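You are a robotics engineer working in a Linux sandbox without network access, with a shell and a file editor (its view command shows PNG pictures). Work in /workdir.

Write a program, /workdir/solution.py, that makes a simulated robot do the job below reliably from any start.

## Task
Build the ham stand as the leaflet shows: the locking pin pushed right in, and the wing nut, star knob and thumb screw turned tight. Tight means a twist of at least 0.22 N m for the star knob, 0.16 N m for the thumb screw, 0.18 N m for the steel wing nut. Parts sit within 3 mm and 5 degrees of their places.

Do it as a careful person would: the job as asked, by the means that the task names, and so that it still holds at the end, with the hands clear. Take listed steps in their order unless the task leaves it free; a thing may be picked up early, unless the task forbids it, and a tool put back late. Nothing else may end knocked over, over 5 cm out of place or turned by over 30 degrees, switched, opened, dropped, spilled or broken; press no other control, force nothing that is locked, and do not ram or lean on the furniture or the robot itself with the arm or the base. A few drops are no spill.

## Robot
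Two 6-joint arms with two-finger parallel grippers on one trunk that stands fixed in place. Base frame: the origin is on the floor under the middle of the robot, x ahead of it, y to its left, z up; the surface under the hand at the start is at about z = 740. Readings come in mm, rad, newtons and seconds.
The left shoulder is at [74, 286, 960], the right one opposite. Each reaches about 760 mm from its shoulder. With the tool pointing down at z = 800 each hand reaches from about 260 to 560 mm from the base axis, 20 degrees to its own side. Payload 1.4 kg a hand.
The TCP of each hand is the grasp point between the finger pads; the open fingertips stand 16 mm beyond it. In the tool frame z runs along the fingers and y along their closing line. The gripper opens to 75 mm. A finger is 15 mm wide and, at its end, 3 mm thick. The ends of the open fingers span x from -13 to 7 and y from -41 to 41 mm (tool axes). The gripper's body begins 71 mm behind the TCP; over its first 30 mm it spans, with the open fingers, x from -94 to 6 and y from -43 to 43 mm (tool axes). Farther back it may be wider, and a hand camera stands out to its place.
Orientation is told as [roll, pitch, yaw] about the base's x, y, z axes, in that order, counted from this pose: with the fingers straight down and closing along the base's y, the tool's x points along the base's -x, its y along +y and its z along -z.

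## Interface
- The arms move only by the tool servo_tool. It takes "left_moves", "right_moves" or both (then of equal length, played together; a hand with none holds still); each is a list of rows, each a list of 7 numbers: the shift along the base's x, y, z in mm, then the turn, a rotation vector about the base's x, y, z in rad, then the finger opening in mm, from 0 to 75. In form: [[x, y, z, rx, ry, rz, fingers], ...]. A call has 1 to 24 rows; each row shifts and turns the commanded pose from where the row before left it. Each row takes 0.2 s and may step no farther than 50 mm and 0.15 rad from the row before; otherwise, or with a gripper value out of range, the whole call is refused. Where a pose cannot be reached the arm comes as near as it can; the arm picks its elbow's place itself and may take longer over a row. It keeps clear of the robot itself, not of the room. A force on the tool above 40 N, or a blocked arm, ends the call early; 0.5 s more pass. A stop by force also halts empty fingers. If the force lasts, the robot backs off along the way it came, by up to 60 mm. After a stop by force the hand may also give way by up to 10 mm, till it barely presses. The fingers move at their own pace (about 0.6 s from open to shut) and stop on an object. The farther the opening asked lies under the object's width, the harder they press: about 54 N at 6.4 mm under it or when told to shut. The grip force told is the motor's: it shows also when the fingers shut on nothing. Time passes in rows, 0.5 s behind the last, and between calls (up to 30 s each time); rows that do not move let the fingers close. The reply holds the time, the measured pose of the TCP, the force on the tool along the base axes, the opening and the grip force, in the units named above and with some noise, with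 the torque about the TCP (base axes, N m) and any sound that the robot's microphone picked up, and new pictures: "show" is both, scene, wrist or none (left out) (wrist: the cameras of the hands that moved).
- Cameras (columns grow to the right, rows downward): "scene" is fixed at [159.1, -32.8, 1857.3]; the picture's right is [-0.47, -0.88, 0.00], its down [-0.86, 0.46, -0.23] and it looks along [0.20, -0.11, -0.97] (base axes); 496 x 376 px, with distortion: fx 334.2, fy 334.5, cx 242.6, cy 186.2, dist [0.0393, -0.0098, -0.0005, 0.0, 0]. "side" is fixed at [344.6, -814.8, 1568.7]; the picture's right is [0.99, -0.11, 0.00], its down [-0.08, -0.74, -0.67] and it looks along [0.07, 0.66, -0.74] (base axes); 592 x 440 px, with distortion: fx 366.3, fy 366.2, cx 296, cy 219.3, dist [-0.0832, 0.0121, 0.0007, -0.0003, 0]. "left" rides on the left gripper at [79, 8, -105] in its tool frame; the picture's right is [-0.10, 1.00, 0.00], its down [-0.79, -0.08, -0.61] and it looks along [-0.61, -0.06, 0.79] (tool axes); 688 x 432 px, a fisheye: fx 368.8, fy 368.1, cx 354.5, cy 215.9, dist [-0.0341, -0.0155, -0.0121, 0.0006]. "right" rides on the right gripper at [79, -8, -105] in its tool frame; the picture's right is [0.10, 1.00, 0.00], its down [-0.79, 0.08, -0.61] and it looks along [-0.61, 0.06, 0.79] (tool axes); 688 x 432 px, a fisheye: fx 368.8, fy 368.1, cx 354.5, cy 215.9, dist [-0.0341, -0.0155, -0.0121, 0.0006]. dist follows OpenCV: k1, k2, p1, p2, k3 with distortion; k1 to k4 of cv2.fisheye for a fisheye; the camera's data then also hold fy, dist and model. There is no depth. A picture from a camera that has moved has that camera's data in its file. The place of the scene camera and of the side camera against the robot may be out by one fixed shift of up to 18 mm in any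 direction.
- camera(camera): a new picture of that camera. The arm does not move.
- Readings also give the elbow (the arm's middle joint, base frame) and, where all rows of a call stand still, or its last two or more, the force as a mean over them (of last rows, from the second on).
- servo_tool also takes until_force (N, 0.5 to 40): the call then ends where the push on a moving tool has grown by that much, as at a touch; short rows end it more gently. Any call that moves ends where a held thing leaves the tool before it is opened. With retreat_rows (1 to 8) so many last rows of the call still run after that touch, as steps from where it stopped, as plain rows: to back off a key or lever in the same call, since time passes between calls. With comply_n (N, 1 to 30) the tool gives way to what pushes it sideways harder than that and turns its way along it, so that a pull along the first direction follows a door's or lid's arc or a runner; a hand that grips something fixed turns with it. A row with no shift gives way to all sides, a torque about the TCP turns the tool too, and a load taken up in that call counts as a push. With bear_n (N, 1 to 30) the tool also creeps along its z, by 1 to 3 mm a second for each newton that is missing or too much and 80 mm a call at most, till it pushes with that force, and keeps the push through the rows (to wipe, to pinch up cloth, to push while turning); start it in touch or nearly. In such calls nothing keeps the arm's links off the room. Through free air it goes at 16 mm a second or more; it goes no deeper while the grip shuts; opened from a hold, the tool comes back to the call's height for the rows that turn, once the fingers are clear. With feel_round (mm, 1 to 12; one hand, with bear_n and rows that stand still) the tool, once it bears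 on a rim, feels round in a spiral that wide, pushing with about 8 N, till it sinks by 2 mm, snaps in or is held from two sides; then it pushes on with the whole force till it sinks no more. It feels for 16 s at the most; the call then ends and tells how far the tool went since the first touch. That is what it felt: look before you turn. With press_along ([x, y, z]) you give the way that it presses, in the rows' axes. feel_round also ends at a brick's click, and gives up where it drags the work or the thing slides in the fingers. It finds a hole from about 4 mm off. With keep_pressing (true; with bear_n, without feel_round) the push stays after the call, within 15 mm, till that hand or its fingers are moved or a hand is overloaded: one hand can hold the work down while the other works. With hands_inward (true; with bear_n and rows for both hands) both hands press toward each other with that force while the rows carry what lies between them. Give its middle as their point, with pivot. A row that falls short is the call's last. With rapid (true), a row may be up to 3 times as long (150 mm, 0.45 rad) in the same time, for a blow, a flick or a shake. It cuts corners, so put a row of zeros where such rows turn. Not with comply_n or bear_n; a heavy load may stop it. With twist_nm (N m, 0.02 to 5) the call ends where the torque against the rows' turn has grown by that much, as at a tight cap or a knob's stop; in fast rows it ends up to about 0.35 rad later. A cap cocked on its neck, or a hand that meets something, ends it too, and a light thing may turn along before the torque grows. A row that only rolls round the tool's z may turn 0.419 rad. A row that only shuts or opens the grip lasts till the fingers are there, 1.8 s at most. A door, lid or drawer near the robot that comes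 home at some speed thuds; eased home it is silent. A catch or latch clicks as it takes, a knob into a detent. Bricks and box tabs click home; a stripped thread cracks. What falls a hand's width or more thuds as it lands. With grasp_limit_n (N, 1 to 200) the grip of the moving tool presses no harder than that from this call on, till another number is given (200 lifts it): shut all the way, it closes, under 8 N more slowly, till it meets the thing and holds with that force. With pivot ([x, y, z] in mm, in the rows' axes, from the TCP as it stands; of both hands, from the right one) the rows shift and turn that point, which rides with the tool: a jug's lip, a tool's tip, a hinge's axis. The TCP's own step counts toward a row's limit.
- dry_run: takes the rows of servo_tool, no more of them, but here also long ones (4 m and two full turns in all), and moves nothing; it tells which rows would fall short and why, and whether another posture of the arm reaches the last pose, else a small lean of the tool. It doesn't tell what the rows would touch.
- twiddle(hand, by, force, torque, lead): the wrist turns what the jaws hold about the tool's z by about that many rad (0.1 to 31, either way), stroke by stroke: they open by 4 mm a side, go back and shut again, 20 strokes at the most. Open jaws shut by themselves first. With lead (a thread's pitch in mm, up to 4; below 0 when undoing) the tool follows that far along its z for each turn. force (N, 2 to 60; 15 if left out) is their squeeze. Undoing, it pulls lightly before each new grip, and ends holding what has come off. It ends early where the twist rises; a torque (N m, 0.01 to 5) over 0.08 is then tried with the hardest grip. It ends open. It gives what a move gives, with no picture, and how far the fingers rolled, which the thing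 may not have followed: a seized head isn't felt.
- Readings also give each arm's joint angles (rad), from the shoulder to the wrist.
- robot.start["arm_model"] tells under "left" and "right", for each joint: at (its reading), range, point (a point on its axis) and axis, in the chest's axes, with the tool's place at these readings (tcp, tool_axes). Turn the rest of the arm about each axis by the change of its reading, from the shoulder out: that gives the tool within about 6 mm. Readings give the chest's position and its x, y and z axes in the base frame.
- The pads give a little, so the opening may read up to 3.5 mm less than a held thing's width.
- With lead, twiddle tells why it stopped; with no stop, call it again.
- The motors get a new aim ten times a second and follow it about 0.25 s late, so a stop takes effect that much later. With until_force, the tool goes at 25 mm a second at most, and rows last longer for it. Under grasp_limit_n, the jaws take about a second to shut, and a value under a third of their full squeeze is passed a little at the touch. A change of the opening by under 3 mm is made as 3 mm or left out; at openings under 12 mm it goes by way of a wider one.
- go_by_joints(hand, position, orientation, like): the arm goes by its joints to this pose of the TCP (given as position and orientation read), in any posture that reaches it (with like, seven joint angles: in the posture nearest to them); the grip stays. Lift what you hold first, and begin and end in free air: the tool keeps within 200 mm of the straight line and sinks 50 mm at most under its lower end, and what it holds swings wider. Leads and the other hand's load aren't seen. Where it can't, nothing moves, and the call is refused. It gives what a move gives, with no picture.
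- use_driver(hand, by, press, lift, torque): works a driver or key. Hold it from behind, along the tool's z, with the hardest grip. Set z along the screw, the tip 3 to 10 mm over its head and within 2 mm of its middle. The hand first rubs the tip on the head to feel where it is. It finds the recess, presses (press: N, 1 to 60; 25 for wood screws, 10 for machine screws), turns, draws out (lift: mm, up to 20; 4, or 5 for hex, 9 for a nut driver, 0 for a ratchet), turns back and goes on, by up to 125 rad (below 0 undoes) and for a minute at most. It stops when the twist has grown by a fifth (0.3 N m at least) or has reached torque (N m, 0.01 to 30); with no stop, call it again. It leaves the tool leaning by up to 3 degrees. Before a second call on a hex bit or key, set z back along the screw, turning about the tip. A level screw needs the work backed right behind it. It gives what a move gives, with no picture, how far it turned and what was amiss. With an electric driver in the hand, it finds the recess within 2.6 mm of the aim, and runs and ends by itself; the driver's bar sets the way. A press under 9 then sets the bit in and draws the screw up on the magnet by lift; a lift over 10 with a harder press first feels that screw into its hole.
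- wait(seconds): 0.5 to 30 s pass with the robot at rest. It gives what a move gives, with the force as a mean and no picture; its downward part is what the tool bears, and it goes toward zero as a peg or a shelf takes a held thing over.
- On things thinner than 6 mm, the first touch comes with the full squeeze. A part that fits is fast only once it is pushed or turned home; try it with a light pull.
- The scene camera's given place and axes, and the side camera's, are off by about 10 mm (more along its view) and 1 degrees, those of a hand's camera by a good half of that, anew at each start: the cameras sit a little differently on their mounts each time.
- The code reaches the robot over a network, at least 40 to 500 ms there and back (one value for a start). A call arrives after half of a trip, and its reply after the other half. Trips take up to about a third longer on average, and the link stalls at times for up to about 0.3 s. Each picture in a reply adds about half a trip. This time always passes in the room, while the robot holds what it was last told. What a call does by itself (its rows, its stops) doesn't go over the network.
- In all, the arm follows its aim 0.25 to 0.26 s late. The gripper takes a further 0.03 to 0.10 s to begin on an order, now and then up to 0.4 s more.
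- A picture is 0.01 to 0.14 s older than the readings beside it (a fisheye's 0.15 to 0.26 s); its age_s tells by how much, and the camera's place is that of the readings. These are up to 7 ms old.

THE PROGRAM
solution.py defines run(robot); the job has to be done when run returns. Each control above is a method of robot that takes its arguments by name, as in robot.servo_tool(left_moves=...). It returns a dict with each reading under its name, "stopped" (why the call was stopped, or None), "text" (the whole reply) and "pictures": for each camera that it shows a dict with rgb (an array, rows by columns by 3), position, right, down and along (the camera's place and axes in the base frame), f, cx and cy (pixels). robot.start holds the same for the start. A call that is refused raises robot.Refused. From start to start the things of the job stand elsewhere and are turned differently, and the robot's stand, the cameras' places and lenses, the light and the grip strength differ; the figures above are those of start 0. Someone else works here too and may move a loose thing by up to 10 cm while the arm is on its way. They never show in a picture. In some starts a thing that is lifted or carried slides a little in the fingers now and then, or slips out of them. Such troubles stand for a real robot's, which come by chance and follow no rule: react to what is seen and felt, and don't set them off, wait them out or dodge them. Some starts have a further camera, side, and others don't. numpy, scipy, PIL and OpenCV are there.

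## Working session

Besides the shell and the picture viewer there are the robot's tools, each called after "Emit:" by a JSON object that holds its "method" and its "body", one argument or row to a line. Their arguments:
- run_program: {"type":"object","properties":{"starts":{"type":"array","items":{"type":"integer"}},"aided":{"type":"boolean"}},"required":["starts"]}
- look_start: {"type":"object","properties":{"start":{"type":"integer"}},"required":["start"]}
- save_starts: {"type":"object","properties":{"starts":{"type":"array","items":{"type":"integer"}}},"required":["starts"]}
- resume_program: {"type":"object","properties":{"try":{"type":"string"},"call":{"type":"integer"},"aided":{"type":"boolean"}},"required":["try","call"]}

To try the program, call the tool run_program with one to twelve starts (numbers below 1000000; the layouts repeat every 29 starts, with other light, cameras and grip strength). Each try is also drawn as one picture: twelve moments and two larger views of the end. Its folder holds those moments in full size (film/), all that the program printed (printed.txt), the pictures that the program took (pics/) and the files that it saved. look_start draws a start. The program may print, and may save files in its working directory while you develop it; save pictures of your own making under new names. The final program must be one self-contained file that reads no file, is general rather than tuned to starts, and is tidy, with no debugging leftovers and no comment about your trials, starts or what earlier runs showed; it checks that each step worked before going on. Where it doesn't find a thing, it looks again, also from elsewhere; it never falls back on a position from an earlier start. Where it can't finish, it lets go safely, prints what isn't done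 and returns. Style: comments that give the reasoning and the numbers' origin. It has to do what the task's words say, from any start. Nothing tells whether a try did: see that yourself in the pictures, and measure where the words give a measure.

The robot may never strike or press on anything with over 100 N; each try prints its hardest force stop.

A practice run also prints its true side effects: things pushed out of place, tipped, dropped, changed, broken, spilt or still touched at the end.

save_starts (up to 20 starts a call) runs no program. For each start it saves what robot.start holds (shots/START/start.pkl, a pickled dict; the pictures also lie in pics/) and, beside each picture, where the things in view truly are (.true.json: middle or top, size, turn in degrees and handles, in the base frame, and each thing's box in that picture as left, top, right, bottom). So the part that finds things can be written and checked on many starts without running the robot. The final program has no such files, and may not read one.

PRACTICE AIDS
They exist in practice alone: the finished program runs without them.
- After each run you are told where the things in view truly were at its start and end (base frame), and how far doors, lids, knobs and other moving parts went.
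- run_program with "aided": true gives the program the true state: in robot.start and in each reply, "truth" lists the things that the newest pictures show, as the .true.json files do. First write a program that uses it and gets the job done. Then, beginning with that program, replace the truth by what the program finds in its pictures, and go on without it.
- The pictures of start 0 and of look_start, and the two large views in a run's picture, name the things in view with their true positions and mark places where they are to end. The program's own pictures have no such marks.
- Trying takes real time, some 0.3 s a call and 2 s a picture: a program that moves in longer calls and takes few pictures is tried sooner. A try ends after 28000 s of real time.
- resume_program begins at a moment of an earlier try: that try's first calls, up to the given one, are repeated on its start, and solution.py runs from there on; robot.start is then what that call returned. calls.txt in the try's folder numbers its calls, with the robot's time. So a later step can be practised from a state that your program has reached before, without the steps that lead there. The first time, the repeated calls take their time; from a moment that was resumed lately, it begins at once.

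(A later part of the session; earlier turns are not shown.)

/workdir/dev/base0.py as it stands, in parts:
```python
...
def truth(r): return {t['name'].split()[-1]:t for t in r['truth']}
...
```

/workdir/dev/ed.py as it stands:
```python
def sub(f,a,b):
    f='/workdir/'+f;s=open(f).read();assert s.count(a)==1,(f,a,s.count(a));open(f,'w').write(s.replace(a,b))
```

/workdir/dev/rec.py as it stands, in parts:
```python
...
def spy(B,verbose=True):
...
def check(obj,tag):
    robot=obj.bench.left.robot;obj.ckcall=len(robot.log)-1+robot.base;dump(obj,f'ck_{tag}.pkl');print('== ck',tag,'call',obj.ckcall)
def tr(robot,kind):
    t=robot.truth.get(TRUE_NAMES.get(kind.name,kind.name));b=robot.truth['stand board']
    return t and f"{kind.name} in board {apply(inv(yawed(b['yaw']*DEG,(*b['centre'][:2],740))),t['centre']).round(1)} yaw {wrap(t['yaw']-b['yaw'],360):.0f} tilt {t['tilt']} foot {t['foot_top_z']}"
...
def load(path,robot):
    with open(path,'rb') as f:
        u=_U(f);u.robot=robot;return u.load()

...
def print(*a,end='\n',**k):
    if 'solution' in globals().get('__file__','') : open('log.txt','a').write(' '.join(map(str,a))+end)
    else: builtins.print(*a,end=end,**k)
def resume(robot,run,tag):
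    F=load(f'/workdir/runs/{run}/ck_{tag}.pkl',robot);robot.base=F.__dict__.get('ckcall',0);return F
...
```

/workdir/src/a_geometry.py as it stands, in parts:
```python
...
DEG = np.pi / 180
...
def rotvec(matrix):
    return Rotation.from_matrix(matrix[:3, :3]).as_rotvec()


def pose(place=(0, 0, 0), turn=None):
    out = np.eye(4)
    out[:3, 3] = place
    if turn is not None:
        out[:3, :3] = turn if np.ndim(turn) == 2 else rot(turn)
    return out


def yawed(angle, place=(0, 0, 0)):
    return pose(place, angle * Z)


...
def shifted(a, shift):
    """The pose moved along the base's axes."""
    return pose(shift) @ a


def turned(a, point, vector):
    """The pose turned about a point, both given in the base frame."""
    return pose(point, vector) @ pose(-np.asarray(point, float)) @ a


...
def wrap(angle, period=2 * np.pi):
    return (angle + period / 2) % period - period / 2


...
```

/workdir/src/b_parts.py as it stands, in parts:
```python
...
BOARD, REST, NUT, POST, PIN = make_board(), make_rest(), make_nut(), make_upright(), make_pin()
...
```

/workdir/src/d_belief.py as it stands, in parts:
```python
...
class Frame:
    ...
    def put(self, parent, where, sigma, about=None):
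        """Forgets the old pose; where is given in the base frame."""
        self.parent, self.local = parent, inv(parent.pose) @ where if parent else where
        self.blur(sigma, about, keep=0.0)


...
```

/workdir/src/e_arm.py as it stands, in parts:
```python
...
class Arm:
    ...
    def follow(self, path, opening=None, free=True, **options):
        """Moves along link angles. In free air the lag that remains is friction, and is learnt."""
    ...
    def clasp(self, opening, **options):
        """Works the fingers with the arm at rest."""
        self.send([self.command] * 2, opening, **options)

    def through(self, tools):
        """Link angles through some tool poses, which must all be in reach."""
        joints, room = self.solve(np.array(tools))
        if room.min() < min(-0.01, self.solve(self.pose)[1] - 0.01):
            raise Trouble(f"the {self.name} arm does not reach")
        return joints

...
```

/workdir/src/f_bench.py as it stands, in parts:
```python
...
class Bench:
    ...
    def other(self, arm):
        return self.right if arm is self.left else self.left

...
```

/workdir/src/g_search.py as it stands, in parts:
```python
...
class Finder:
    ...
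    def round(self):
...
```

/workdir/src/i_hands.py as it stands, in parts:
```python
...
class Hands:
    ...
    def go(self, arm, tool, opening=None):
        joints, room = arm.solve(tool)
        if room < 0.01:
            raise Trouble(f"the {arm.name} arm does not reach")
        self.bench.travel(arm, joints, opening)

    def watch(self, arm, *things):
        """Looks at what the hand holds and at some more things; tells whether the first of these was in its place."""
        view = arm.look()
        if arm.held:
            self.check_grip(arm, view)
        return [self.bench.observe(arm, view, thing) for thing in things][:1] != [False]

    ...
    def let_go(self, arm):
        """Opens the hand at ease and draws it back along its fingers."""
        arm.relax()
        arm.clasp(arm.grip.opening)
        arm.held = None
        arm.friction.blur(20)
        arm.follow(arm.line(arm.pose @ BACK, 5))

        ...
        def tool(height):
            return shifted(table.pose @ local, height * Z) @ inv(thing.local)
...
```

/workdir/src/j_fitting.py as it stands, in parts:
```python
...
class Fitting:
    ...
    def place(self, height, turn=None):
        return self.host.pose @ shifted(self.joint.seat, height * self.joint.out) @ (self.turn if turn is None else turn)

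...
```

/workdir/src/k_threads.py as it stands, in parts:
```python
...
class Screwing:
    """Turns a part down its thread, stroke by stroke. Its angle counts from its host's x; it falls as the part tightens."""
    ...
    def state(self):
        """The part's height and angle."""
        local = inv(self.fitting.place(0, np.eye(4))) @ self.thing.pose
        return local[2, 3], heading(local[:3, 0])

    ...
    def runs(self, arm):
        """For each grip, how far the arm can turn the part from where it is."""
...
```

```bash
cd /workdir && cat src/h_plans.py src/i_hands.py src/j_fitting.py src/k_threads.py
```

```text
# ------------------------------------------------------------------ choosing grasps

BACK = pose((0, 0, -40))  # the open hand comes and goes along its fingers, from this far
LIFT = 45 * Z             # enough to draw the ring and the screw out of the holder


class Grasp:
    """The tool's pose in a part's frame, the width that it holds and how far it opens to take it."""

    def __init__(self, tool, width, depth, skew=0.0, cost=0.0):
        self.tool, self.width, self.depth, self.skew, self.cost = tool, width, depth, skew, cost
        self.opening = min(round(width + 16 + 45 * skew), OPEN)


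@functools.lru_cache(maxsize=None)
def grasps(kind, skew=0.0):
    """All ways to hold a part. Skewed ones only serve to fetch a part that lies badly."""
    out = []
    for middle, axis, width in kind.pinches:
        across = X if abs(axis[2]) > 0.5 else Z
        turns = [rot(sign * skew * about) for sign in (-1, 1) for about in (across, np.cross(axis, across))]
        # The pads grip near their tips: the part lies 5 to 12 mm beyond the TCP.
        for turn, (depth, cost), sign, angle in itertools.product(
                turns if skew else turns[:1], [(5, 0), (9, 0.15), (12, 0.6)], (1, -1), np.arange(0, 360, 7.5)):
            along = rot(axis * angle * DEG) @ across
            axes = turn @ np.column_stack([np.cross(sign * axis, along), sign * axis, along])
            grasp = Grasp(pose(middle - depth * axes[:, 2], axes), width, depth, skew,
                          cost + norm(middle - kind.model.middle) / 50 + 4 * skew)
            wide = hand_balls(grasp.opening)
            balls = np.vstack([wide, wide + (0, 0, -20, 0), wide if skew else hand_balls(round(width + 3))])
            if (kind.model.gap(apply(grasp.tool, balls[:, :3])) - balls[:, 3]).min() > 0:
                out.append(grasp)
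    return out


class Planner:
    """Weighs grasps by how well the arms reach them and how free the hand stays."""

    def __init__(self, bench):
        self.bench, self.rng = bench, bench.rng

    def costs(self, arm, thing, tools, openings, shift):
        """The cost of holding a thing at each tool pose, of moving it by shift and of coming or leaving empty."""
        joints, room = arm.solve(np.array([tools, tools @ BACK, shifted(tools, shift)]))
        room = room.min(axis=0)
        gaps, ignore = np.where(room > 0.04, np.inf, 0), (thing, self.bench.other(arm))
        for opening in np.unique(openings):
            for stage, less in zip(joints, (0, 0, 16)):
                index = np.flatnonzero((openings == opening) & (gaps > 0.9))
                if len(index):
                    gaps[index] = np.minimum(gaps[index], self.bench.clearance(arm, stage[index], opening - less, ignore))
        return np.where(gaps > 0.9, 0.1 / room.clip(0.04) + 1.5 / gaps.clip(0.9), np.inf)

    def table(self, arm, thing, holds, poses, shift, allowed=True):
        """Costs for each pose of the thing (rows) and each of some grasps (columns)."""
        tools, openings = np.array([grasp.tool for grasp in holds]), np.array([grasp.opening for grasp in holds])
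        out = np.full((len(poses), len(holds)), np.inf)
        rows, columns = np.nonzero(np.broadcast_to(allowed, out.shape))
        for first in range(0, len(rows), 3000):
            i, j = rows[first:first + 3000], columns[first:first + 3000]
            out[i, j] = self.costs(arm, thing, np.array(poses)[i] @ tools[j], openings[j], shift)
        return out

    def spots(self, thing):
        """Free places on the table, in all safe ways of lying, in random order."""
        bench, kind = self.bench, thing.kind
        for _ in range(20000):
            rest = kind.stands[self.rng.integers(len(kind.stands))]
            place = self.rng.uniform((bench.area[0, 0] + 30, -480, 0), (600, 450, 0))
            where = yawed(self.rng.uniform(0, 2 * np.pi), place) @ shifted(rest, -apply(rest, kind.model.middle) * (1, 1, 0))
            skin = apply(where, kind.skin)
            if (skin[:, :2] > bench.area[0] + 20).all() and (skin[:, :2] < bench.area[1] - 20).all() and all(
                    other.model.distance(apply(inv(other.pose), skin)).min() > 25
                    for other in bench.things.values() if other is not thing):
                yield where

    def draw(self, costs):
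        """A random index, the likelier the cheaper."""
        return np.argmin(costs - self.rng.gumbel(size=len(costs)) * 0.7)

    def meeting(self, thing, giver, given, taken):
        """The cost and the thing's pose of a hand-over between two grasps."""
        bench, taker = self.bench, self.bench.other(giver)
        for one, two in ((given, taken), (taken, given)):
            balls = hand_balls(one.opening)
            balls = np.vstack([balls, balls + (0, 0, -20, 0)])
            if (hand_body(two.opening).gap(apply(inv(two.tool) @ one.tool, balls[:, :3])) - balls[:, 3]).min() < 6:
                return np.inf, None
        poses = np.tile(np.eye(4), (400, 1, 1))
        poses[:, :3, :3] = Rotation.random(400, self.rng).as_matrix()
        poses[:, :3, 3] = self.rng.uniform((300, -120, 860), (500, 120, 1050), (400, 3))
        ends = [(giver, given), (taker, taken)]
        room = np.min([arm.solve(poses @ grasp.tool @ back)[1] for arm, grasp in ends for back in (np.eye(4), BACK)], axis=0)
        for k in np.argsort(-room)[:4]:
            if room[k] > 0.15:
                joints = {arm: arm.solve(poses[k] @ grasp.tool @ np.array([np.eye(4), BACK]))[0] for arm, grasp in ends}
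                if all(bench.clearance(arm, joints[arm], grasp.opening, (thing, bench.other(arm)), (thing.kind, inv(grasp.tool))).min() > 25
                       and bench.clearance(arm, joints[arm], grasp.opening, (thing,), others=joints[bench.other(arm)][0]).min() > 3
                       for arm, grasp in ends):
                    return 0.2 / room[k], poses[k]
        return np.inf, None

    def choose(self, thing, ends):
        """The next leg toward a goal, where ends holds each arm's cost of each grasp there.

        Gives the hand and the grasp to take the thing with, the pose to bring it to
        if that grasp does not do for the goal, and the other hand's grasp if it takes over there.
        """
        arms, holds = self.bench.arms, grasps(thing.kind)
        ends = {arm: ends[arm] + [grasp.cost for grasp in holds] for arm in arms}
        legs = [(np.inf,)]
        for skew in (0.0, 20 * DEG, 35 * DEG):
            firsts = grasps(thing.kind, skew) if skew else holds
            starts = {arm: self.table(arm, thing, firsts, [thing.pose], LIFT)[0] for arm in arms}
            for arm in () if skew else arms:
                total = starts[arm] + ends[arm]
                legs.append((total.min(), arm, holds[total.argmin()], None, None))
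            starts = {arm: costs + [grasp.cost for grasp in firsts] for arm, costs in starts.items() if costs.min() < np.inf}
            for count, spot in enumerate(itertools.islice(self.spots(thing), 300 if starts else 0)):
                # A second grip costs 3; the longer the search, the less it asks.
                if min(leg[0] for leg in legs) < 4 + count / 25:
                    break
                for arm, costs in starts.items():
                    taker = self.bench.other(arm)
                    if not skew and ends[taker].min() < np.inf:
                        i, j = self.draw(costs), self.draw(ends[taker])
                        cost, where = self.meeting(thing, arm, holds[i], holds[j])
                        legs.append((3.5 + (costs[i] + cost + ends[taker][j]) / 2, arm, holds[i], where, holds[j]))
                    if skew and spot[2, :3] @ thing.pose[2, :3] < 0.99:
                        continue  # a skewed grip is too loose to turn the part over
                    total = costs + self.table(arm, thing, firsts, [spot], LIFT, costs < np.inf)[0]
                    if total.min() < np.inf:
                        rest = min((ends[hand] + self.table(hand, thing, holds, [spot], LIFT, ends[hand] < np.inf)[0]).min()
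                                   for hand in arms)
                        # If no grip leads on from there, the part is at least brought within good reach.
                        rest = min(rest, 22 + norm(spot[:2, 3] - (330, 0)) / 100)
                        legs.append((3 + (total.min() + rest) / 2, arm, firsts[total.argmin()], spot, None))
            if starts:
                break
        best = min(legs, key=lambda leg: leg[0])
        if best[0] == np.inf:
            raise Trouble(f"no hand can take the {thing.kind.name}")
        self.cost = best[0]
        return best[1:]


# ------------------------------------------------------------------ taking and putting

class Hands:
    """Takes, carries and sets down parts, looking before each step."""

    def __init__(self, finder):
        self.finder, self.bench = finder, finder.bench
        self.planner = Planner(self.bench)

    def go(self, arm, tool, opening=None):
        joints, room = arm.solve(tool)
        if room < 0.01:
            raise Trouble(f"the {arm.name} arm does not reach")
        self.bench.travel(arm, joints, opening)

    def watch(self, arm, *things):
        """Looks at what the hand holds and at some more things; tells whether the first of these was in its place."""
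        view = arm.look()
        if arm.held:
            self.check_grip(arm, view)
        return [self.bench.observe(arm, view, thing) for thing in things][:1] != [False]

    def check_grip(self, arm, view):
        """A held part may have slid or swung between the pads, or be gone."""
        thing, pads = arm.held, arm.pose @ pose(8 * Z)
        if arm.opening < arm.grip.width - 4 or arm.opening < 0.3:
            arm.held = None
            thing.put(self.bench.table, thing.pose, np.full(6, 1.0))
            raise Trouble(f"the {thing.kind.name} has left the hand")
        for spread in (1, 5):
            thing.blur(spread * np.array([0.8, 0.03, 0.8, 0.004, 0.04, 0.004]), pads)
            if self.bench.observe(arm, view, thing):
                return

    def take(self, arm, thing, grasp):
        bench = self.bench
        self.go(arm, thing.pose @ grasp.tool @ BACK, grasp.opening)
        for back, within in ((16, 2), (0, 1)):
            if not self.watch(arm, thing):
                raise Trouble(f"the {thing.kind.name} is not where it was")
            arm.settle(thing.pose @ grasp.tool @ pose(-back * Z), within, grasp.depth * Z)
        arm.clasp(0)
        if not -4 < arm.opening - grasp.width < 2.5 + 30 * grasp.skew:
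            raise Trouble(f"the grip on the {thing.kind.name} is {arm.opening} mm wide")
        # The pads centre the part and square it to themselves.
        sigma = np.array([1, 0.3, 1, 0.02, 0.04, 0.02]) + grasp.skew * np.array([3, 3, 3, 0.5, 0.5, 0.5])
        thing.put(arm, arm.pose @ inv(grasp.tool), sigma, arm.pose @ pose(grasp.depth * Z))
        arm.held, arm.grip = thing, grasp
        arm.friction.blur(20)
        giver = bench.other(arm)
        if giver.held is thing:
            self.let_go(giver)
            self.finder.park(giver)
        else:
            arm.follow(arm.line(shifted(arm.pose, LIFT), 6))
        self.watch(arm)

    def let_go(self, arm):
        """Opens the hand at ease and draws it back along its fingers."""
        arm.relax()
        arm.clasp(arm.grip.opening)
        arm.held = None
        arm.friction.blur(20)
        arm.follow(arm.line(arm.pose @ BACK, 5))

    def set_down(self, arm, spot):
        thing, table = arm.held, self.bench.table
        local = inv(table.pose) @ spot

        def tool(height):
            return shifted(table.pose @ local, height * Z) @ inv(thing.local)
        self.go(arm, tool(LIFT[2]))
        self.watch(arm, *self.landmarks(arm))
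        arm.settle(tool(8), 1.5)
        arm.follow(arm.line(tool(-3), 2), free=False)
        thing.lay(table.pose @ local, 3, 4 / thing.model.radius)
        self.let_go(arm)
        self.watch(arm, thing)

    def landmarks(self, arm):
        return [self.bench.things[BOARD]]

    def fetch(self, thing, ends):
        """Gets a thing into a hand with a grasp that does for its goal; gives that hand."""
        for _ in range(4):
            arm, grasp, where, taken = self.planner.choose(thing, ends)
            self.finder.park(self.bench.other(arm))
            self.take(arm, thing, grasp)
            if where is None:
                return arm
            if taken:
                self.go(arm, where @ inv(thing.local))
                self.watch(arm)
                self.take(self.bench.other(arm), thing, taken)
                return self.bench.other(arm)
            self.set_down(arm, where)
        raise Trouble(f"the {thing.kind.name} does not get into a good grip")


# ------------------------------------------------------------------ fitting

class Joint:
    """Where a part belongs on its host.

    seat is its pose there, out the way out, stroke how far out it first
    meets the host, and tip the point of it that does.
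    """

    def __init__(self, kind, host, seat, stroke, out=Z, tip=(0, 0, 0)):
        self.kind, self.host, self.seat, self.stroke, self.out, self.tip = kind, host, pose(seat), stroke, out, np.array(tip)


JOINTS = [Joint(REST, BOARD, (-150, 0, 24), 18, tip=(82, 0, 0)),
          Joint(NUT, BOARD, (-68, 0, 27), 15),
          Joint(POST, BOARD, (150, 0, 24), 40),
          Joint(PIN, BOARD, (150, -34.8, 46), 62.5, -Y, tip=(0, 62.5, 0)),
          Joint(ARM, POST, (0, 0, 150), 19.5),
          Joint(KNOB, POST, (0, 0, 170), 15),
          Joint(RING, ARM, (-80, 0, 20), 19, tip=(0, 0, -19)),
          Joint(SCREW, RING, (0, 0, 48), 38)]


class Fitting:
    """Puts one part onto its host."""

    def __init__(self, hands, joint):
        self.hands, self.finder, self.bench, self.joint = hands, hands.finder, hands.bench, joint
        self.thing, self.host = self.bench.things[joint.kind], self.bench.things[joint.host]
        self.arm, self.helper, self.turn = None, None, np.eye(4)

    @property
    def out(self):
        return self.host.pose[:3, :3] @ self.joint.out

    def place(self, height, turn=None):
        return self.host.pose @ shifted(self.joint.seat, height * self.joint.out) @ (self.turn if turn is None else turn)

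    def tool(self, height):
        return self.place(height) @ inv(self.thing.local)

    def offset(self):
        """How far the part's tip is out of its seat, and how far aside."""
        miss = apply(self.thing.pose, self.joint.tip) - apply(self.place(0), self.joint.tip)
        return miss @ self.out, norm(np.cross(miss, self.out))

    def bring(self):
        """Fetches the part and holds it over its place."""
        joint, planner, holds = self.joint, self.hands.planner, grasps(self.joint.kind)
        seats = [self.place(0, turn) for turn in joint.kind.same]
        tables = {arm: planner.table(arm, self.thing, holds, seats, self.out * (joint.stroke + 20)) for arm in self.bench.arms}
        self.arm = self.hands.fetch(self.thing, {arm: costs.min(axis=0) for arm, costs in tables.items()})
        self.turn = joint.kind.same[tables[self.arm][:, holds.index(self.arm.grip)].argmin()]
        self.hands.go(self.arm, self.tool(joint.stroke + 20))

    def call_helper(self):
        """The other hand's camera looks on from the side."""
        helper, mouth = self.bench.other(self.arm), apply(self.place(self.joint.stroke), self.joint.tip)
        points = np.vstack([apply(self.thing.pose, self.joint.kind.skin), apply(self.host.pose, self.joint.host.skin)])
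        points = points[np.linalg.norm(points - mouth, axis=1) < 60]
        cost, joints = self.finder.viewpoints(helper, points, [self.arm.camera.pose[:3, 3]], 30 * DEG, (self.thing, self.host), 45)
        self.helper = None
        if joints is not None:
            with contextlib.suppress(Trouble):
                self.bench.travel(helper, joints, 0)
                self.helper = helper

    def watch(self):
        self.hands.watch(self.arm, self.host)
        if self.helper:
            self.hands.watch(self.helper, self.host, self.thing)

    def aim(self, gap, within):
        self.arm.settle(self.tool(self.joint.stroke + gap), within, apply(self.thing.local, self.joint.tip), self.out)

    def enter(self, depth):
        """Gets the part's tip at least so deep onto its host."""
        arm, stroke = self.arm, self.joint.stroke
        for attempt in range(7):
            self.aim(8, 2)
            self.watch()
            self.aim(3, 0.8)
            # The arm is soft: 6 mm too far press with about 2 N.
            arm.wiggle(self.tool(stroke + 2), -(depth + 6) * self.out, 2 + 0.4 * attempt)
            self.watch()
            height, aside = self.offset()
            print('enter', attempt, round(height - stroke, 1), round(aside, 1))
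            if height < stroke - depth and aside < 2.5:
                return
            arm.follow(arm.line(self.tool(stroke + 8), 3))
        raise Trouble(f"the {self.joint.kind.name} does not go on")

    def sink(self, lowest=0.0):
        """Leads the part on to its seat, backing off a little where it catches."""
        caught = 0
        while caught < 5:
            height = self.offset()[0]
            aim = max(height - 12, lowest - 4)
            self.arm.wiggle(self.tool(height + bool(caught)), (aim - height) * self.out, 1 + 0.5 * caught)
            if aim < lowest or self.offset()[0] > aim + 4:
                self.watch()
                print('sink', caught, np.round(self.offset(), 1))
                if self.offset()[0] < lowest + 2.2:
                    return
                caught += self.offset()[0] > height - 2
        raise Trouble(f"the {self.joint.kind.name} does not go home")

    def release(self, height=0.0):
        self.arm.relax()
        self.thing.put(self.host, self.place(height), [0.4, 0.4, 0.4, 0.008, 0.008, 0.008])
        self.hands.let_go(self.arm)
        self.watch_free()

    def watch_free(self):
        for arm in filter(None, (self.arm, self.helper)):
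            self.hands.watch(arm, self.host, self.thing)


# ------------------------------------------------------------------ threads

class Screwing:
    """Turns a part down its thread, stroke by stroke. Its angle counts from its host's x; it falls as the part tightens."""

    STEP = 5 * DEG

    def __init__(self, fitting):
        self.fitting, self.bench, self.thing = fitting, fitting.bench, fitting.thing
        kind = self.thing.kind
        # Grips from above or aside on the part's widest level, which leave the open fingers free to go round it.
        self.holds = [grasp for grasp in grasps(kind) if grasp.depth == 5 and grasp.tool[2, 2] < 0.01
                      and abs(apply(grasp.tool, 5 * Z)[2] - kind.pinches[0][0][2]) < 1]
        self.opening = round(2 * np.hypot(*kind.skin.T[:2]).max() + 14)

    def state(self):
        """The part's height and angle."""
        local = inv(self.fitting.place(0, np.eye(4))) @ self.thing.pose
        return local[2, 3], heading(local[:3, 0])

    def tool(self, height, angle, grasp):
        return self.fitting.place(height, yawed(angle)) @ grasp.tool

    def runs(self, arm):
        """For each grip, how far the arm can turn the part from where it is."""
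        height, angle = self.state()
        tools, runs = np.array([grasp.tool for grasp in self.holds]), np.zeros(len(self.holds))
        going = np.arange(len(self.holds))
        for turn in np.arange(0, 215 * DEG, self.STEP):
            joints, room = arm.solve(self.fitting.place(height, yawed(angle - turn)) @ tools[going])
            going, joints = going[room > 0.06], joints[room > 0.06]
            if len(going):
                going = going[self.bench.clearance(arm, joints, self.opening, (self.thing, self.bench.other(arm))) > 2]
            if not len(going):
                break
            runs[going] = turn
        return runs
```

```bash
cd /workdir && cat dev/rec.py dev/m6.py dev/m7.py dev/show.py dev/build.sh dev/ed.py dev/env.py dev/p1.py
```

```text
# ======================= dev only
class Recorder:
    base=0
    def __init__(s,robot):
        s.robot=robot;s.start=robot.start;s.Refused=robot.Refused;s.log=[('start',{},s.strip(robot.start))];s.truth={};s.take(robot.start);s.t0=time.time();s.spent=0
    def take(s,r):
        for t in r.get('truth',[]): s.truth[t['name']]=t
    def strip(s,r):
        r=dict(r);r['pictures']={k:{**v,'rgb':cv2.imencode('.png',np.asarray(v['rgb']))[1]} for k,v in (r.get('pictures') or {}).items() if k in('left','right')};return r
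    def __getattr__(s,name):
        def call(**kw):
            t=time.time();r=getattr(s.robot,name)(**kw);s.spent+=time.time()-t;s.take(r);s.log.append((name,kw,s.strip(r)));s.last=r
            if r.get('stopped'): print(f'  [{len(s.log)-1}] STOP',r['stopped'][:150])
            return r
        return call
    def save(s):
        pickle.dump(s.log,open('rec.pkl','wb'));pickle.dump(NOTES,open('notes.pkl','wb'));print(f'calls {len(s.log)} pics {sum(l[0]=="camera" for l in s.log)} real {time.time()-s.t0:.0f} robot {s.spent:.0f} clock {s.log[-1][2].get("clock")}')
class EndOfLog(BaseException): pass
class Replay:
    Refused=RuntimeError
    def __init__(s,run):
        s.all=pickle.load(open(glob.glob(f'/workdir/runs/{run}/rec.pkl')[0],'rb'));s.log=s.all[:1];s.truth={};s.start=s.undo(s.all[0][2])
    def undo(s,r):
        for t in r.get('truth',[]): s.truth[t['name']]=t
        r=dict(r);r['pictures']={k:{**v,'rgb':cv2.imdecode(v['rgb'],-1)} for k,v in r['pictures'].items()};return r
    def __getattr__(s,name):
        def call(**kw):
            if len(s.log)>=len(s.all) or s.all[len(s.log)][0]!=name: print('log ends/differs at',len(s.log),name);raise EndOfLog
            s.log.append(s.all[len(s.log)]);s.last=s.undo(s.log[-1][2]);return s.last
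        return call
    def save(s): pass
TRUE_NAMES={'board':'stand board','wing nut':'steel wing nut','holder':'pine holder'}
def versus(B,truth):
    "belief against truth after taking out the common shift and turn"
    P=[(t,truth[TRUE_NAMES.get(t.kind.name,t.kind.name)]) for t in B.things.values() if TRUE_NAMES.get(t.kind.name,t.kind.name) in truth]
    a=np.array([t.middle[0]+1j*t.middle[1] for t,_ in P]);b=np.array([u['centre'][0]+1j*u['centre'][1] for _,u in P]);w=np.array([t.kind is not LEAFLET for t,_ in P])*1.
    for _ in range(8):
        ca,cb=w@a/w.sum(),w@b/w.sum();r=w@((b-cb)*np.conj(a-ca));r/=abs(r)+1e-9;d=(a-ca)*r+cb-b;w=1/(1+abs(d)**2/4)
    return ' | '.join(f"{t.kind.name[-5:]} {e.real:.0f},{e.imag:.0f},{t.middle[2]-u['centre'][2]:.0f} {wrap((heading(t.pose[:3,0])+np.angle(r))/DEG-u['yaw'],{'star knob':60,'upright':180,'leaflet':180}.get(t.kind.name,360)):.0f}" for (t,u),e in zip(P,d))+f' n={len(B.things)}'
NOTES=[]
def spy(B,verbose=True):
    o=Bench.fit;robot=B.left.robot
    def fit(arm,view,thing,screens=None,turn=np.eye(4)):
        f=o(B,arm,view,thing,screens,turn);m=thing.model.middle;d=norm(apply(from_twist(f.twist),m)-m)
        txt=f'{arm.name[0]}{len(robot.log)-1}:{thing.kind.name[-4:]} {f.support:.2f}/{f.count:.0f}/{f.surprise:.0f} d{d:.1f}/{norm(f.twist[3:])/DEG:.1f}'
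        NOTES.append((len(robot.log)-1,arm.name,thing.kind.name,f.seen,txt,inv(arm.camera.local),arm.opening))
        if verbose: print('   ',txt)
        return f
    B.fit=fit
_vi=View.__init__
def _vi2(s,p): _vi(s,p);s.picture=p
View.__init__=_vi2
def save_shots(F,shots,truth):
    for s in shots: s.png={**s.view.picture,'rgb':cv2.imencode('.png',s.view.rgb)[1]}
    dump((F,shots,truth),'shots.pkl')
def load_shots(run,robot=None):
    F,shots,truth=load(glob.glob(f'/workdir/runs/{run}/shots.pkl')[0],robot)
    for s in shots: s.view=View({**s.png,'rgb':cv2.imdecode(s.png['rgb'],-1)})
    return F,shots,truth
def tilt_err(a,b): return np.round(np.r_[(a[:3,3]-b[:3,3]),rotvec(a[:3,:3]@b[:3,:3].T)/DEG],1)
def check(obj,tag):
    robot=obj.bench.left.robot;obj.ckcall=len(robot.log)-1+robot.base;dump(obj,f'ck_{tag}.pkl');print('== ck',tag,'call',obj.ckcall)
def tr(robot,kind):
    t=robot.truth.get(TRUE_NAMES.get(kind.name,kind.name));b=robot.truth['stand board']
    return t and f"{kind.name} in board {apply(inv(yawed(b['yaw']*DEG,(*b['centre'][:2],740))),t['centre']).round(1)} yaw {wrap(t['yaw']-b['yaw'],360):.0f} tilt {t['tilt']} foot {t['foot_top_z']}"
def all_kinds(): return {k.name:k for k in globals().values() if isinstance(k,Kind)}
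class _P(pickle.Pickler):
    def persistent_id(s,o):
        if isinstance(o,Kind): return ('kind',o.name)
        if isinstance(o,Model):
            for k in all_kinds().values():
                if k.model is o: return ('model',k.name)
        if isinstance(o,(Recorder,Replay)): return ('robot',0)
        if isinstance(o,type) and globals().get(o.__name__) is o and o.__module__==Kind.__module__: return ('class',o.__name__)
    def reducer_override(s,o):
        c=type(o)
        if globals().get(c.__name__) is c and c.__module__==Kind.__module__ and not isinstance(o,type):
            return (object.__new__,(c,),{k:v for k,v in o.__dict__.items() if k not in('reply','fit','last','view','shots')})
        return NotImplemented
class _U(pickle.Unpickler):
    def persistent_load(s,p):
        return {'kind':lambda:all_kinds()[p[1]],'model':lambda:all_kinds()[p[1]].model,'robot':lambda:s.robot,'class':lambda:globals()[p[1]]}[p[0]]()
def dump(obj,path):
    with open(path,'wb') as f: _P(f).dump(obj)
def load(path,robot):
    with open(path,'rb') as f:
        u=_U(f);u.robot=robot;return u.load()

import builtins,traceback
_lines=[]
def print(*a,end='\n',**k):
    if 'solution' in globals().get('__file__','') : open('log.txt','a').write(' '.join(map(str,a))+end)
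    else: builtins.print(*a,end=end,**k)
def resume(robot,run,tag):
    F=load(f'/workdir/runs/{run}/ck_{tag}.pkl',robot);robot.base=F.__dict__.get('ckcall',0);return F
def guarded(f):
    def run(robot):
        robot=Recorder(robot)
        try: f(robot)
        except Exception as e: print(' < '.join(f'{t.name}:{t.lineno}' for t in traceback.extract_tb(e.__traceback__)[::-1]),repr(e));builtins.print('EXC',traceback.format_exc().splitlines()[-1][:100])
        finally: robot.save()
    return run
@guarded
def run(robot):
    B=Bench(robot);F=Finder(B);H=Hands(F)
    F.survey(F.calibrate());print(versus(B,robot.truth));check(H,'survey');spy(B,False)
    for k in (0,1):
        J=JOINTS[k];W=Fitting(H,J);W.bring();W.call_helper();check(W,f'hover{k}')
        if k==1: break
        W.enter(2.5);W.sink();W.release();print('free',tilt_err(W.thing.pose,W.place(0)),tr(robot,J.kind));check(H,f'done{k}')

@guarded
def run(robot):
    W=resume(robot,'029_start3','hover1');B=W.bench;spy(B,False);arm=W.arm;H=W.hands
    st=W.joint.stroke
    def rep(tag):
        k=W.offset();W.watch();print(tag,len(robot.log)-1,np.round(k,1),np.round(W.offset(),1),tilt_err(W.thing.pose,W.place(0))[3:],arm.force,robot.last[arm.name+'_torque'],' '.join(n[4].split(':')[1].split(' d')[0] for n in NOTES[-2:]))
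    W.enter(3)
    for i in range(3):
        h=W.offset()[0];arm.wiggle(W.tool(h),-8*W.out,1);rep('sink');print(tr(robot,NUT))
    W.release(W.offset()[0]);print(tr(robot,NUT),W.offset())
    S=Screwing(W);print(S.state());check(W,'on1')
    for a in B.arms:
        r=S.runs(a);print(a.name,[(round(np.arccos(-S.holds[k].tool[2,2])/DEG),round(r[k]/DEG)) for k in np.argsort(-r)[:6]])
# show.py RUN [kind] call... : overlays of the fits at these calls
from env import *
run=glob.glob(f'/workdir/runs/{sys.argv[1]}*')[0];log=pickle.load(open(run+'/rec.pkl','rb'));N=pickle.load(open(run+'/notes.pkl','rb'));K=all_kinds();out=[]
args=sys.argv[2:];focus=None;cols=3;size=(480,400);pad=25;thin=1
while args and not args[0].isdigit():
    a=args.pop(0)
    if a=='big': cols=2;size=(720,560)
    elif a=='full': focus='full';cols=2;size=(688,432)
    elif a.startswith('pad'): pad=int(a[3:])
    elif a=='raw': thin=10**6
    else: focus=a
for c in map(int,args):
    notes={n[2]:n for n in N if n[0]==c}
    for name,p in log[c][2]['pictures'].items():
        v=View({**p,'rgb':cv2.imdecode(p['rgb'],-1)});items=[]
        for n in notes.values():
            items.append((K[n[2]].model,n[3],[(fingers(round(n[6]*2)/2),n[5],.5)]+[(K[o[2]].model,o[3],-.3) for o in notes.values() if o is not n]))
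        crop=(0,0,688,432) if focus=='full' or not items else None
        for n,it in zip(notes.values(),items):
            if focus and focus in n[2]:
                A=Edges(v,*it,2).pixels
                if len(A): crop=(*np.maximum(A.min(0)-pad,0).astype(int),*np.minimum(A.max(0)+pad,v.size).astype(int))
        out.append(overlay(v,items,crop=crop,size=size,thin=thin,label=f'{c} '+' '.join(n[4].split(':')[1].split(' d')[0] for n in notes.values())))
sheet(out,min(cols,len(out)))
#!/bin/bash
# build.sh main.py : dev build of solution.py
cd /workdir; cat src/*.py dev/tools.py dev/rec.py "$@" > solution.py; python -m py_compile solution.py
def sub(f,a,b):
    f='/workdir/'+f;s=open(f).read();assert s.count(a)==1,(f,a,s.count(a));open(f,'w').write(s.replace(a,b))
import glob,pickle,json,sys,time,os
_src=''.join(open(f).read() for f in sorted(glob.glob('/workdir/src/*.py')))
open('/workdir/all.py','w').write(_src);exec(compile(_src,'/workdir/all.py','exec'),globals())
exec(open('/workdir/dev/tools.py').read())
sys.path.insert(0,'/workdir/dev')
from sheet import sheet
def pics(run):
    return [l for l in pickle.load(open(glob.glob(f'/workdir/runs/{run}*/log.pkl')[0],'rb')) if l[0]=='pic']
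exec(open('/workdir/dev/rec.py').read())
from fake import *
for k in map(int,sys.argv[1:]):
    B=fake(k);P=Planner(B);line=f'{k:2d}';t0=time.time()
    for kind,par,loc,sh in GOALS:
        th=B.things[kind];goal=B.things[par].pose@loc;sh=B.things[par].pose[:3,:3]@sh;H=grasps(kind)
        var=[goal@yawed(a*30*DEG) for a in range(12)] if kind in(NUT,KNOB,SCREW) else [goal@s for s in kind.same]
        if kind is PIN: var=[shifted(v,sh/2) for v in var];sh=sh*.55
        ends={arm:P.table(arm,th,H,var,sh).min(0) for arm in B.arms};txt=''
        if min(e.min() for e in ends.values())==np.inf: txt='NOGOAL'
        else:
          for _ in range(3):
            try: arm,g,spot,g2=P.choose(th,ends)
            except Trouble: txt+='NOSTART';break
            txt+=f"{arm.name[0]}{P.cost:.1f}{'*'*round(g.skew*3)}"
            if g2: txt+='H'
            if spot is None or g2: break
            txt+='>';th.lay(spot,1,.01)
        line+=f' |{kind.name[-4:]} '+txt;th.put(B.things[par],goal,np.ones(6)*.01)
        if kind in(NUT,KNOB): th.local=th.local@pose(-14*Z)
    print(line,round(time.time()-t0),flush=True)
```

```bash
cd /workdir && cat runs/031_start3/log.txt | tail -30; tail -5 runs/031_start3/calls.txt | cut -c1-300; export OMP_NUM_THREADS=1; python dev/show.py 031 full 135 136
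```

```text
enter 0 -0.5 5.0
enter 1 -6.2 0.5
sink 20 [6.  1.1] [6.4 1.4] [-0.4 -1.3 -0.2] [-4.6 -2.5  3.9] [0.21, 0.08, 0.02]  nut 0.64/78/0 oard 0.64/318/3
wing nut in board [-68.    0.2  44. ] yaw 178 tilt 0 foot [773.0, 794.0]
sink 22 [5.5 1.2] [6.4 1.6] [-0.3 -1.3 -0.4] [-3.7 -1.7  3.9] [0.15, 0.11, -0.04]  nut 0.62/78/0 oard 0.65/319/3
wing nut in board [-68.    0.2  44. ] yaw 177 tilt 0 foot [773.0, 794.0]
sink 24 [5.4 1.1] [6.4 1.7] [-0.3 -1.2 -0.3] [-4.  -0.8  3.2] [0.22, 0.04, 0.02]  nut 0.64/78/0 oard 0.65/320/4
wing nut in board [-68.    0.2  44. ] yaw 178 tilt 0 foot [773.0, 794.0]
wing nut in board [-68.    0.2  44. ] yaw 178 tilt 0 foot [773.0, 794.0] (np.float64(6.228066981849999), 0.05901042599063323)
(np.float64(6.22806698185002), -3.141571122937649)
== ck on1 call 136
left [(8, 155), (23, 150), (15, 150), (30, 145), (52, 130), (38, 60)]
right [(0, 80), (7, 80), (15, 75), (8, 75), (23, 70), (30, 65)]
calls 30 pics 0 real 34 robot 33 clock 361.2
132 355.8 s servo_tool
133 356.6 s servo_tool
134 357.8 s servo_tool
135 360.4 s servo_tool
136 361.2 s servo_toolTraceback (most recent call last):
  File "/workdir/dev/show.py", line 14, in <module>
    for name,p in log[c][2]['pictures'].items():
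                  ~~~^^^
IndexError: list index out of range
```

View /workdir/v/a.png

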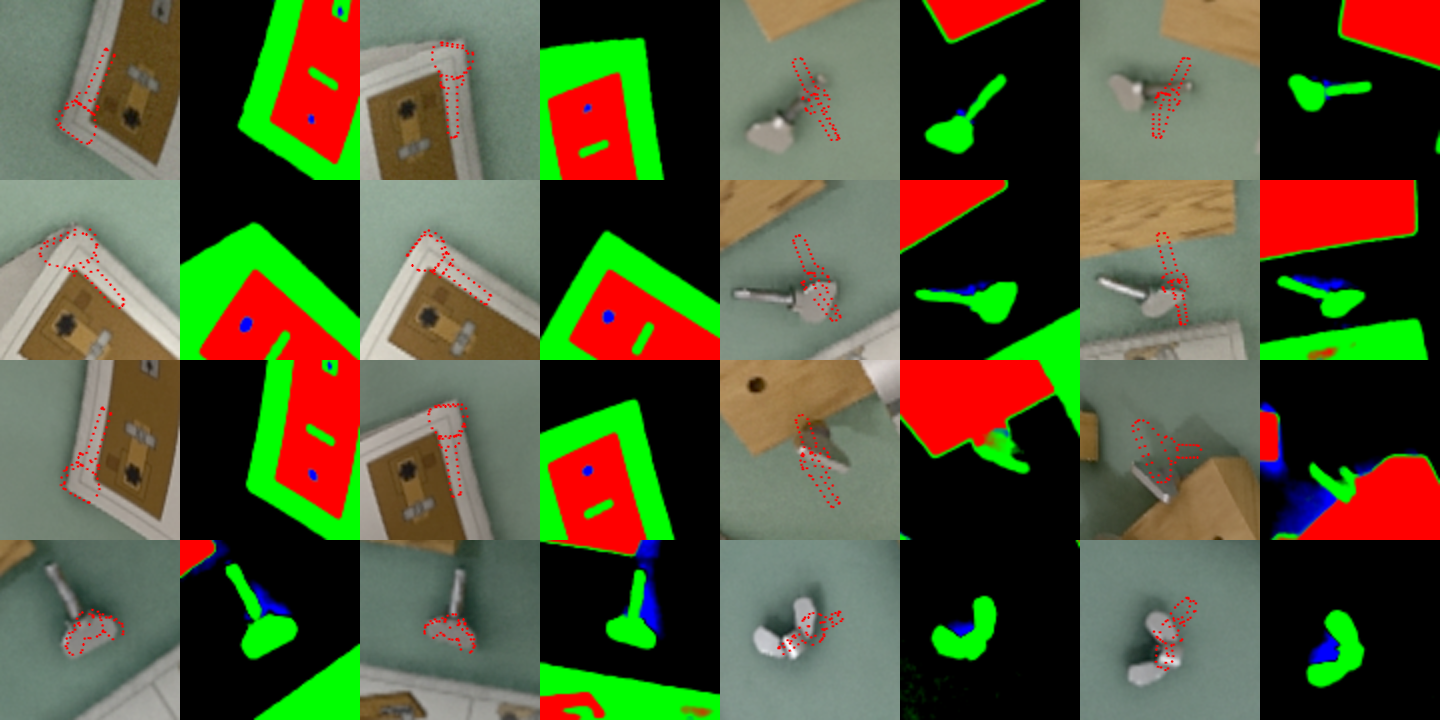

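```bash
cd /workdir && export OMP_NUM_THREADS=1; python dev/show.py 031 full 24 29; ls runs/031_start3; cat runs/031_start3/printed.txt | head -30
```

```text
calls.txt
ck_on1.pkl
film
film.png
log.txt
notes.pkl
pics
printed.txt
rec.pkl
solution.py
```

View /workdir/v/a.png

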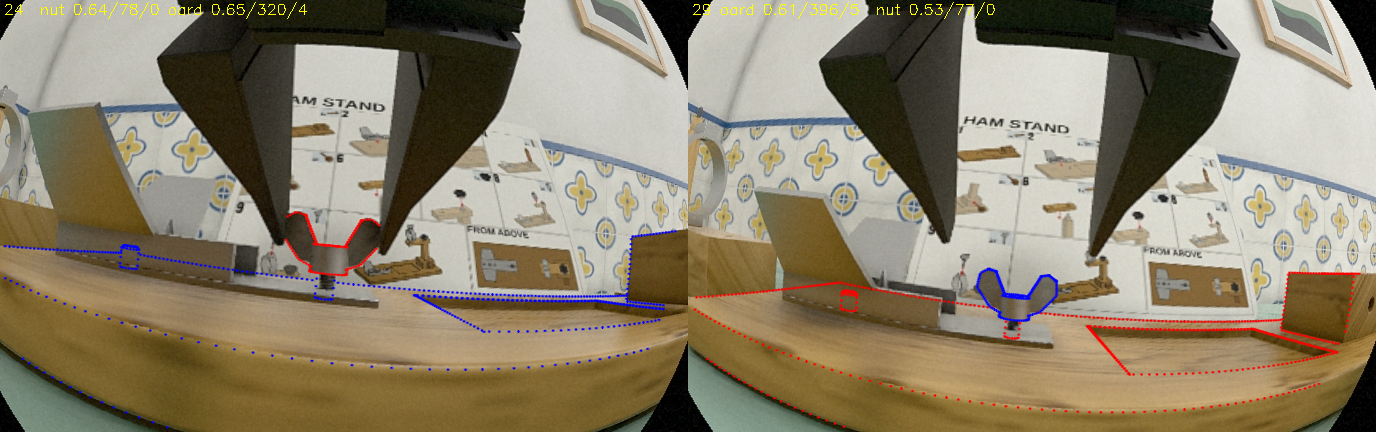

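```bash
cd /workdir && cat > /tmp/e.py <<'EOF'
import sys;sys.path.insert(0,'/workdir/dev')
from ed import sub
sub('src/i_hands.py','''    def take(self, arm, thing, grasp):
        bench = self.bench
        self.go(''','''    def close_on(self, arm, thing, grasp):
        self.go(''')
sub('src/i_hands.py','''mm wide")
        # The pads''','''mm wide")

    def take(self, arm, thing, grasp):
        self.close_on(arm, thing, grasp)
        # The pads''')
sub('src/i_hands.py','''        arm.clasp(0)
        if not''','''        arm.clasp(0)
        arm.grip = grasp
        if not''')
sub('src/i_hands.py','arm.held, arm.grip = thing, grasp','arm.held = thing')
sub('src/i_hands.py','giver = bench.other(arm)','giver = self.bench.other(arm)')
EOF
python /tmp/e.py
cat > dev/m8.py <<'EOF'

@guarded
def run(robot):
    W=resume(robot,'031_start3','on1');B=W.bench;spy(B,False);arm=W.arm;H=W.hands
    S=Screwing(W);S.opening=S.holds[0].opening;th=W.thing
    def rep(tag):
        r=robot.last;t=robot.truth['steel wing nut']
        print(tag,len(robot.log)-1,'F',arm.force,'T',r[arm.name+'_torque'],'lag',np.round((arm.command-arm.motors)*1000),'op',arm.opening,r['stopped'],r.get('sound'))
    for n in range(16):
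        r=S.runs(arm);k=np.argmax(np.minimum(r,190*DEG)+.5*np.array([-g.tool[2,2] for g in S.holds]));g=S.holds[k]
        H.close_on(arm,th,g);h,a=S.state();print('stroke',n,'run',round(r[k]/DEG),'lean',round(np.arccos(-g.tool[2,2])/DEG),'h',round(h,2),'a',round(a/DEG));rep('shut')
        start=arm.pose;c=th.pose[:3,3];t=0;near=h<1.0
        while t<r[k]-.01:
            ts=np.linspace(t,min(t+(.1 if near else 1.0),r[k]),3 if near else 11)[1:]
            st=arm.follow(arm.through([shifted(turned(start,c,-u*W.out),-u/2/np.pi*W.out) for u in ts]),free=False);t=ts[-1]
            got=-rotvec(arm.pose[:3,:3]@start[:3,:3].T)@W.out
            rep(f'  t {t:.2f} got {got:.3f}')
            if t-got>.06 or st: break
        th.put(W.host,W.place(h-got/2/np.pi,yawed(a-got)),[.05,.05,.4,.002,.002,.1])
        H.let_go(arm);H.watch(arm,W.host,th);print('  after',np.round(S.state()[0],2),round(wrap(S.state()[1]-a+got)/DEG,1),tr(robot,NUT),robot.truth['stand board']['centre'],robot.truth['stand board']['yaw'])
        if S.state()[0]<1.2 and not near: check(W,'near1')
        if t-got>.06: break
    print(robot.truth['steel wing nut']);check(W,'end1')
EOF
dev/build.sh dev/m8.py
```

```text
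(no output)
```

Emit:
{"method": "resume_program", "body": {
  "try": "031_start3",
  "call": 136,
  "aided": true
}}

```text
start 3: the program ran to its end; ended at 371 s after 3 calls; force stops 0; side effects: none; picture: runs/032_start3/film.png
truly, at the start (base frame, mm): stand board middle [419.0, -87.0, 772.0], turned -89.0 degrees; spiked rest middle [297.0, 373.0, 765.0], turned 109.0 degrees; upright middle [517.0, 404.0, 832.0], turned -123.0 degrees; locking pin middle [293.0, -328.0, 751.0], turned 163.0 degrees; wooden arm middle [585.0, -402.0, 750.0], turned -101.0 degrees; hoof ring middle [442.0, 259.0, 818.0], turned -91.0 degrees; steel wing nut middle [295.0, -99.0, 747.0], turned -139.0 degrees; star knob middle [456.0, -363.0, 751.0], turned 128.0 degrees; thumb screw middle [547.0, 155.0, 748.0], turned 176.0 degrees; pine holder middle [442.0, 264.0, 762.0], turned -91.0 degrees; leaflet middle [722.0, -101.0, 873.0], turned -88.0 degrees
truly, at the end (base frame, mm): stand board middle [419.0, -87.0, 772.0], turned -89.0 degrees; spiked rest middle [418.0, 29.0, 789.0], turned -89.0 degrees; upright middle [517.0, 404.0, 832.0], turned -123.0 degrees; locking pin middle [293.0, -328.0, 751.0], turned 163.0 degrees; wooden arm middle [585.0, -402.0, 750.0], turned -101.0 degrees; hoof ring middle [442.0, 259.0, 818.0], turned -91.0 degrees; steel wing nut middle [418.0, -19.0, 784.0], turned 89.0 degrees; star knob middle [456.0, -363.0, 751.0], turned 128.0 degrees; thumb screw middle [547.0, 155.0, 748.0], turned 176.0 degrees; pine holder middle [442.0, 264.0, 762.0], turned -91.0 degrees; leaflet middle [722.0, -101.0, 873.0], turned -88.0 degrees
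EXC <run_path>.Trouble: the wing nut is not where it was
```

```bash
cd /workdir && cat runs/032*/log.txt | cut -c1-200
```

```text
close_on:1646 < run:2007 < run:1993 Trouble('the wing nut is not where it was')
calls 4 pics 0 real 4 robot 3 clock 370.9
```

```bash
cd /workdir && export OMP_NUM_THREADS=1; python dev/show.py 032 full 3; python - <<'EOF'
import pickle
print([n[4] for n in pickle.load(open('runs/032_start3/notes.pkl','rb'))])
EOF
```

```text
['r3: nut 0.40/82/1 d0.9/0.4']
```

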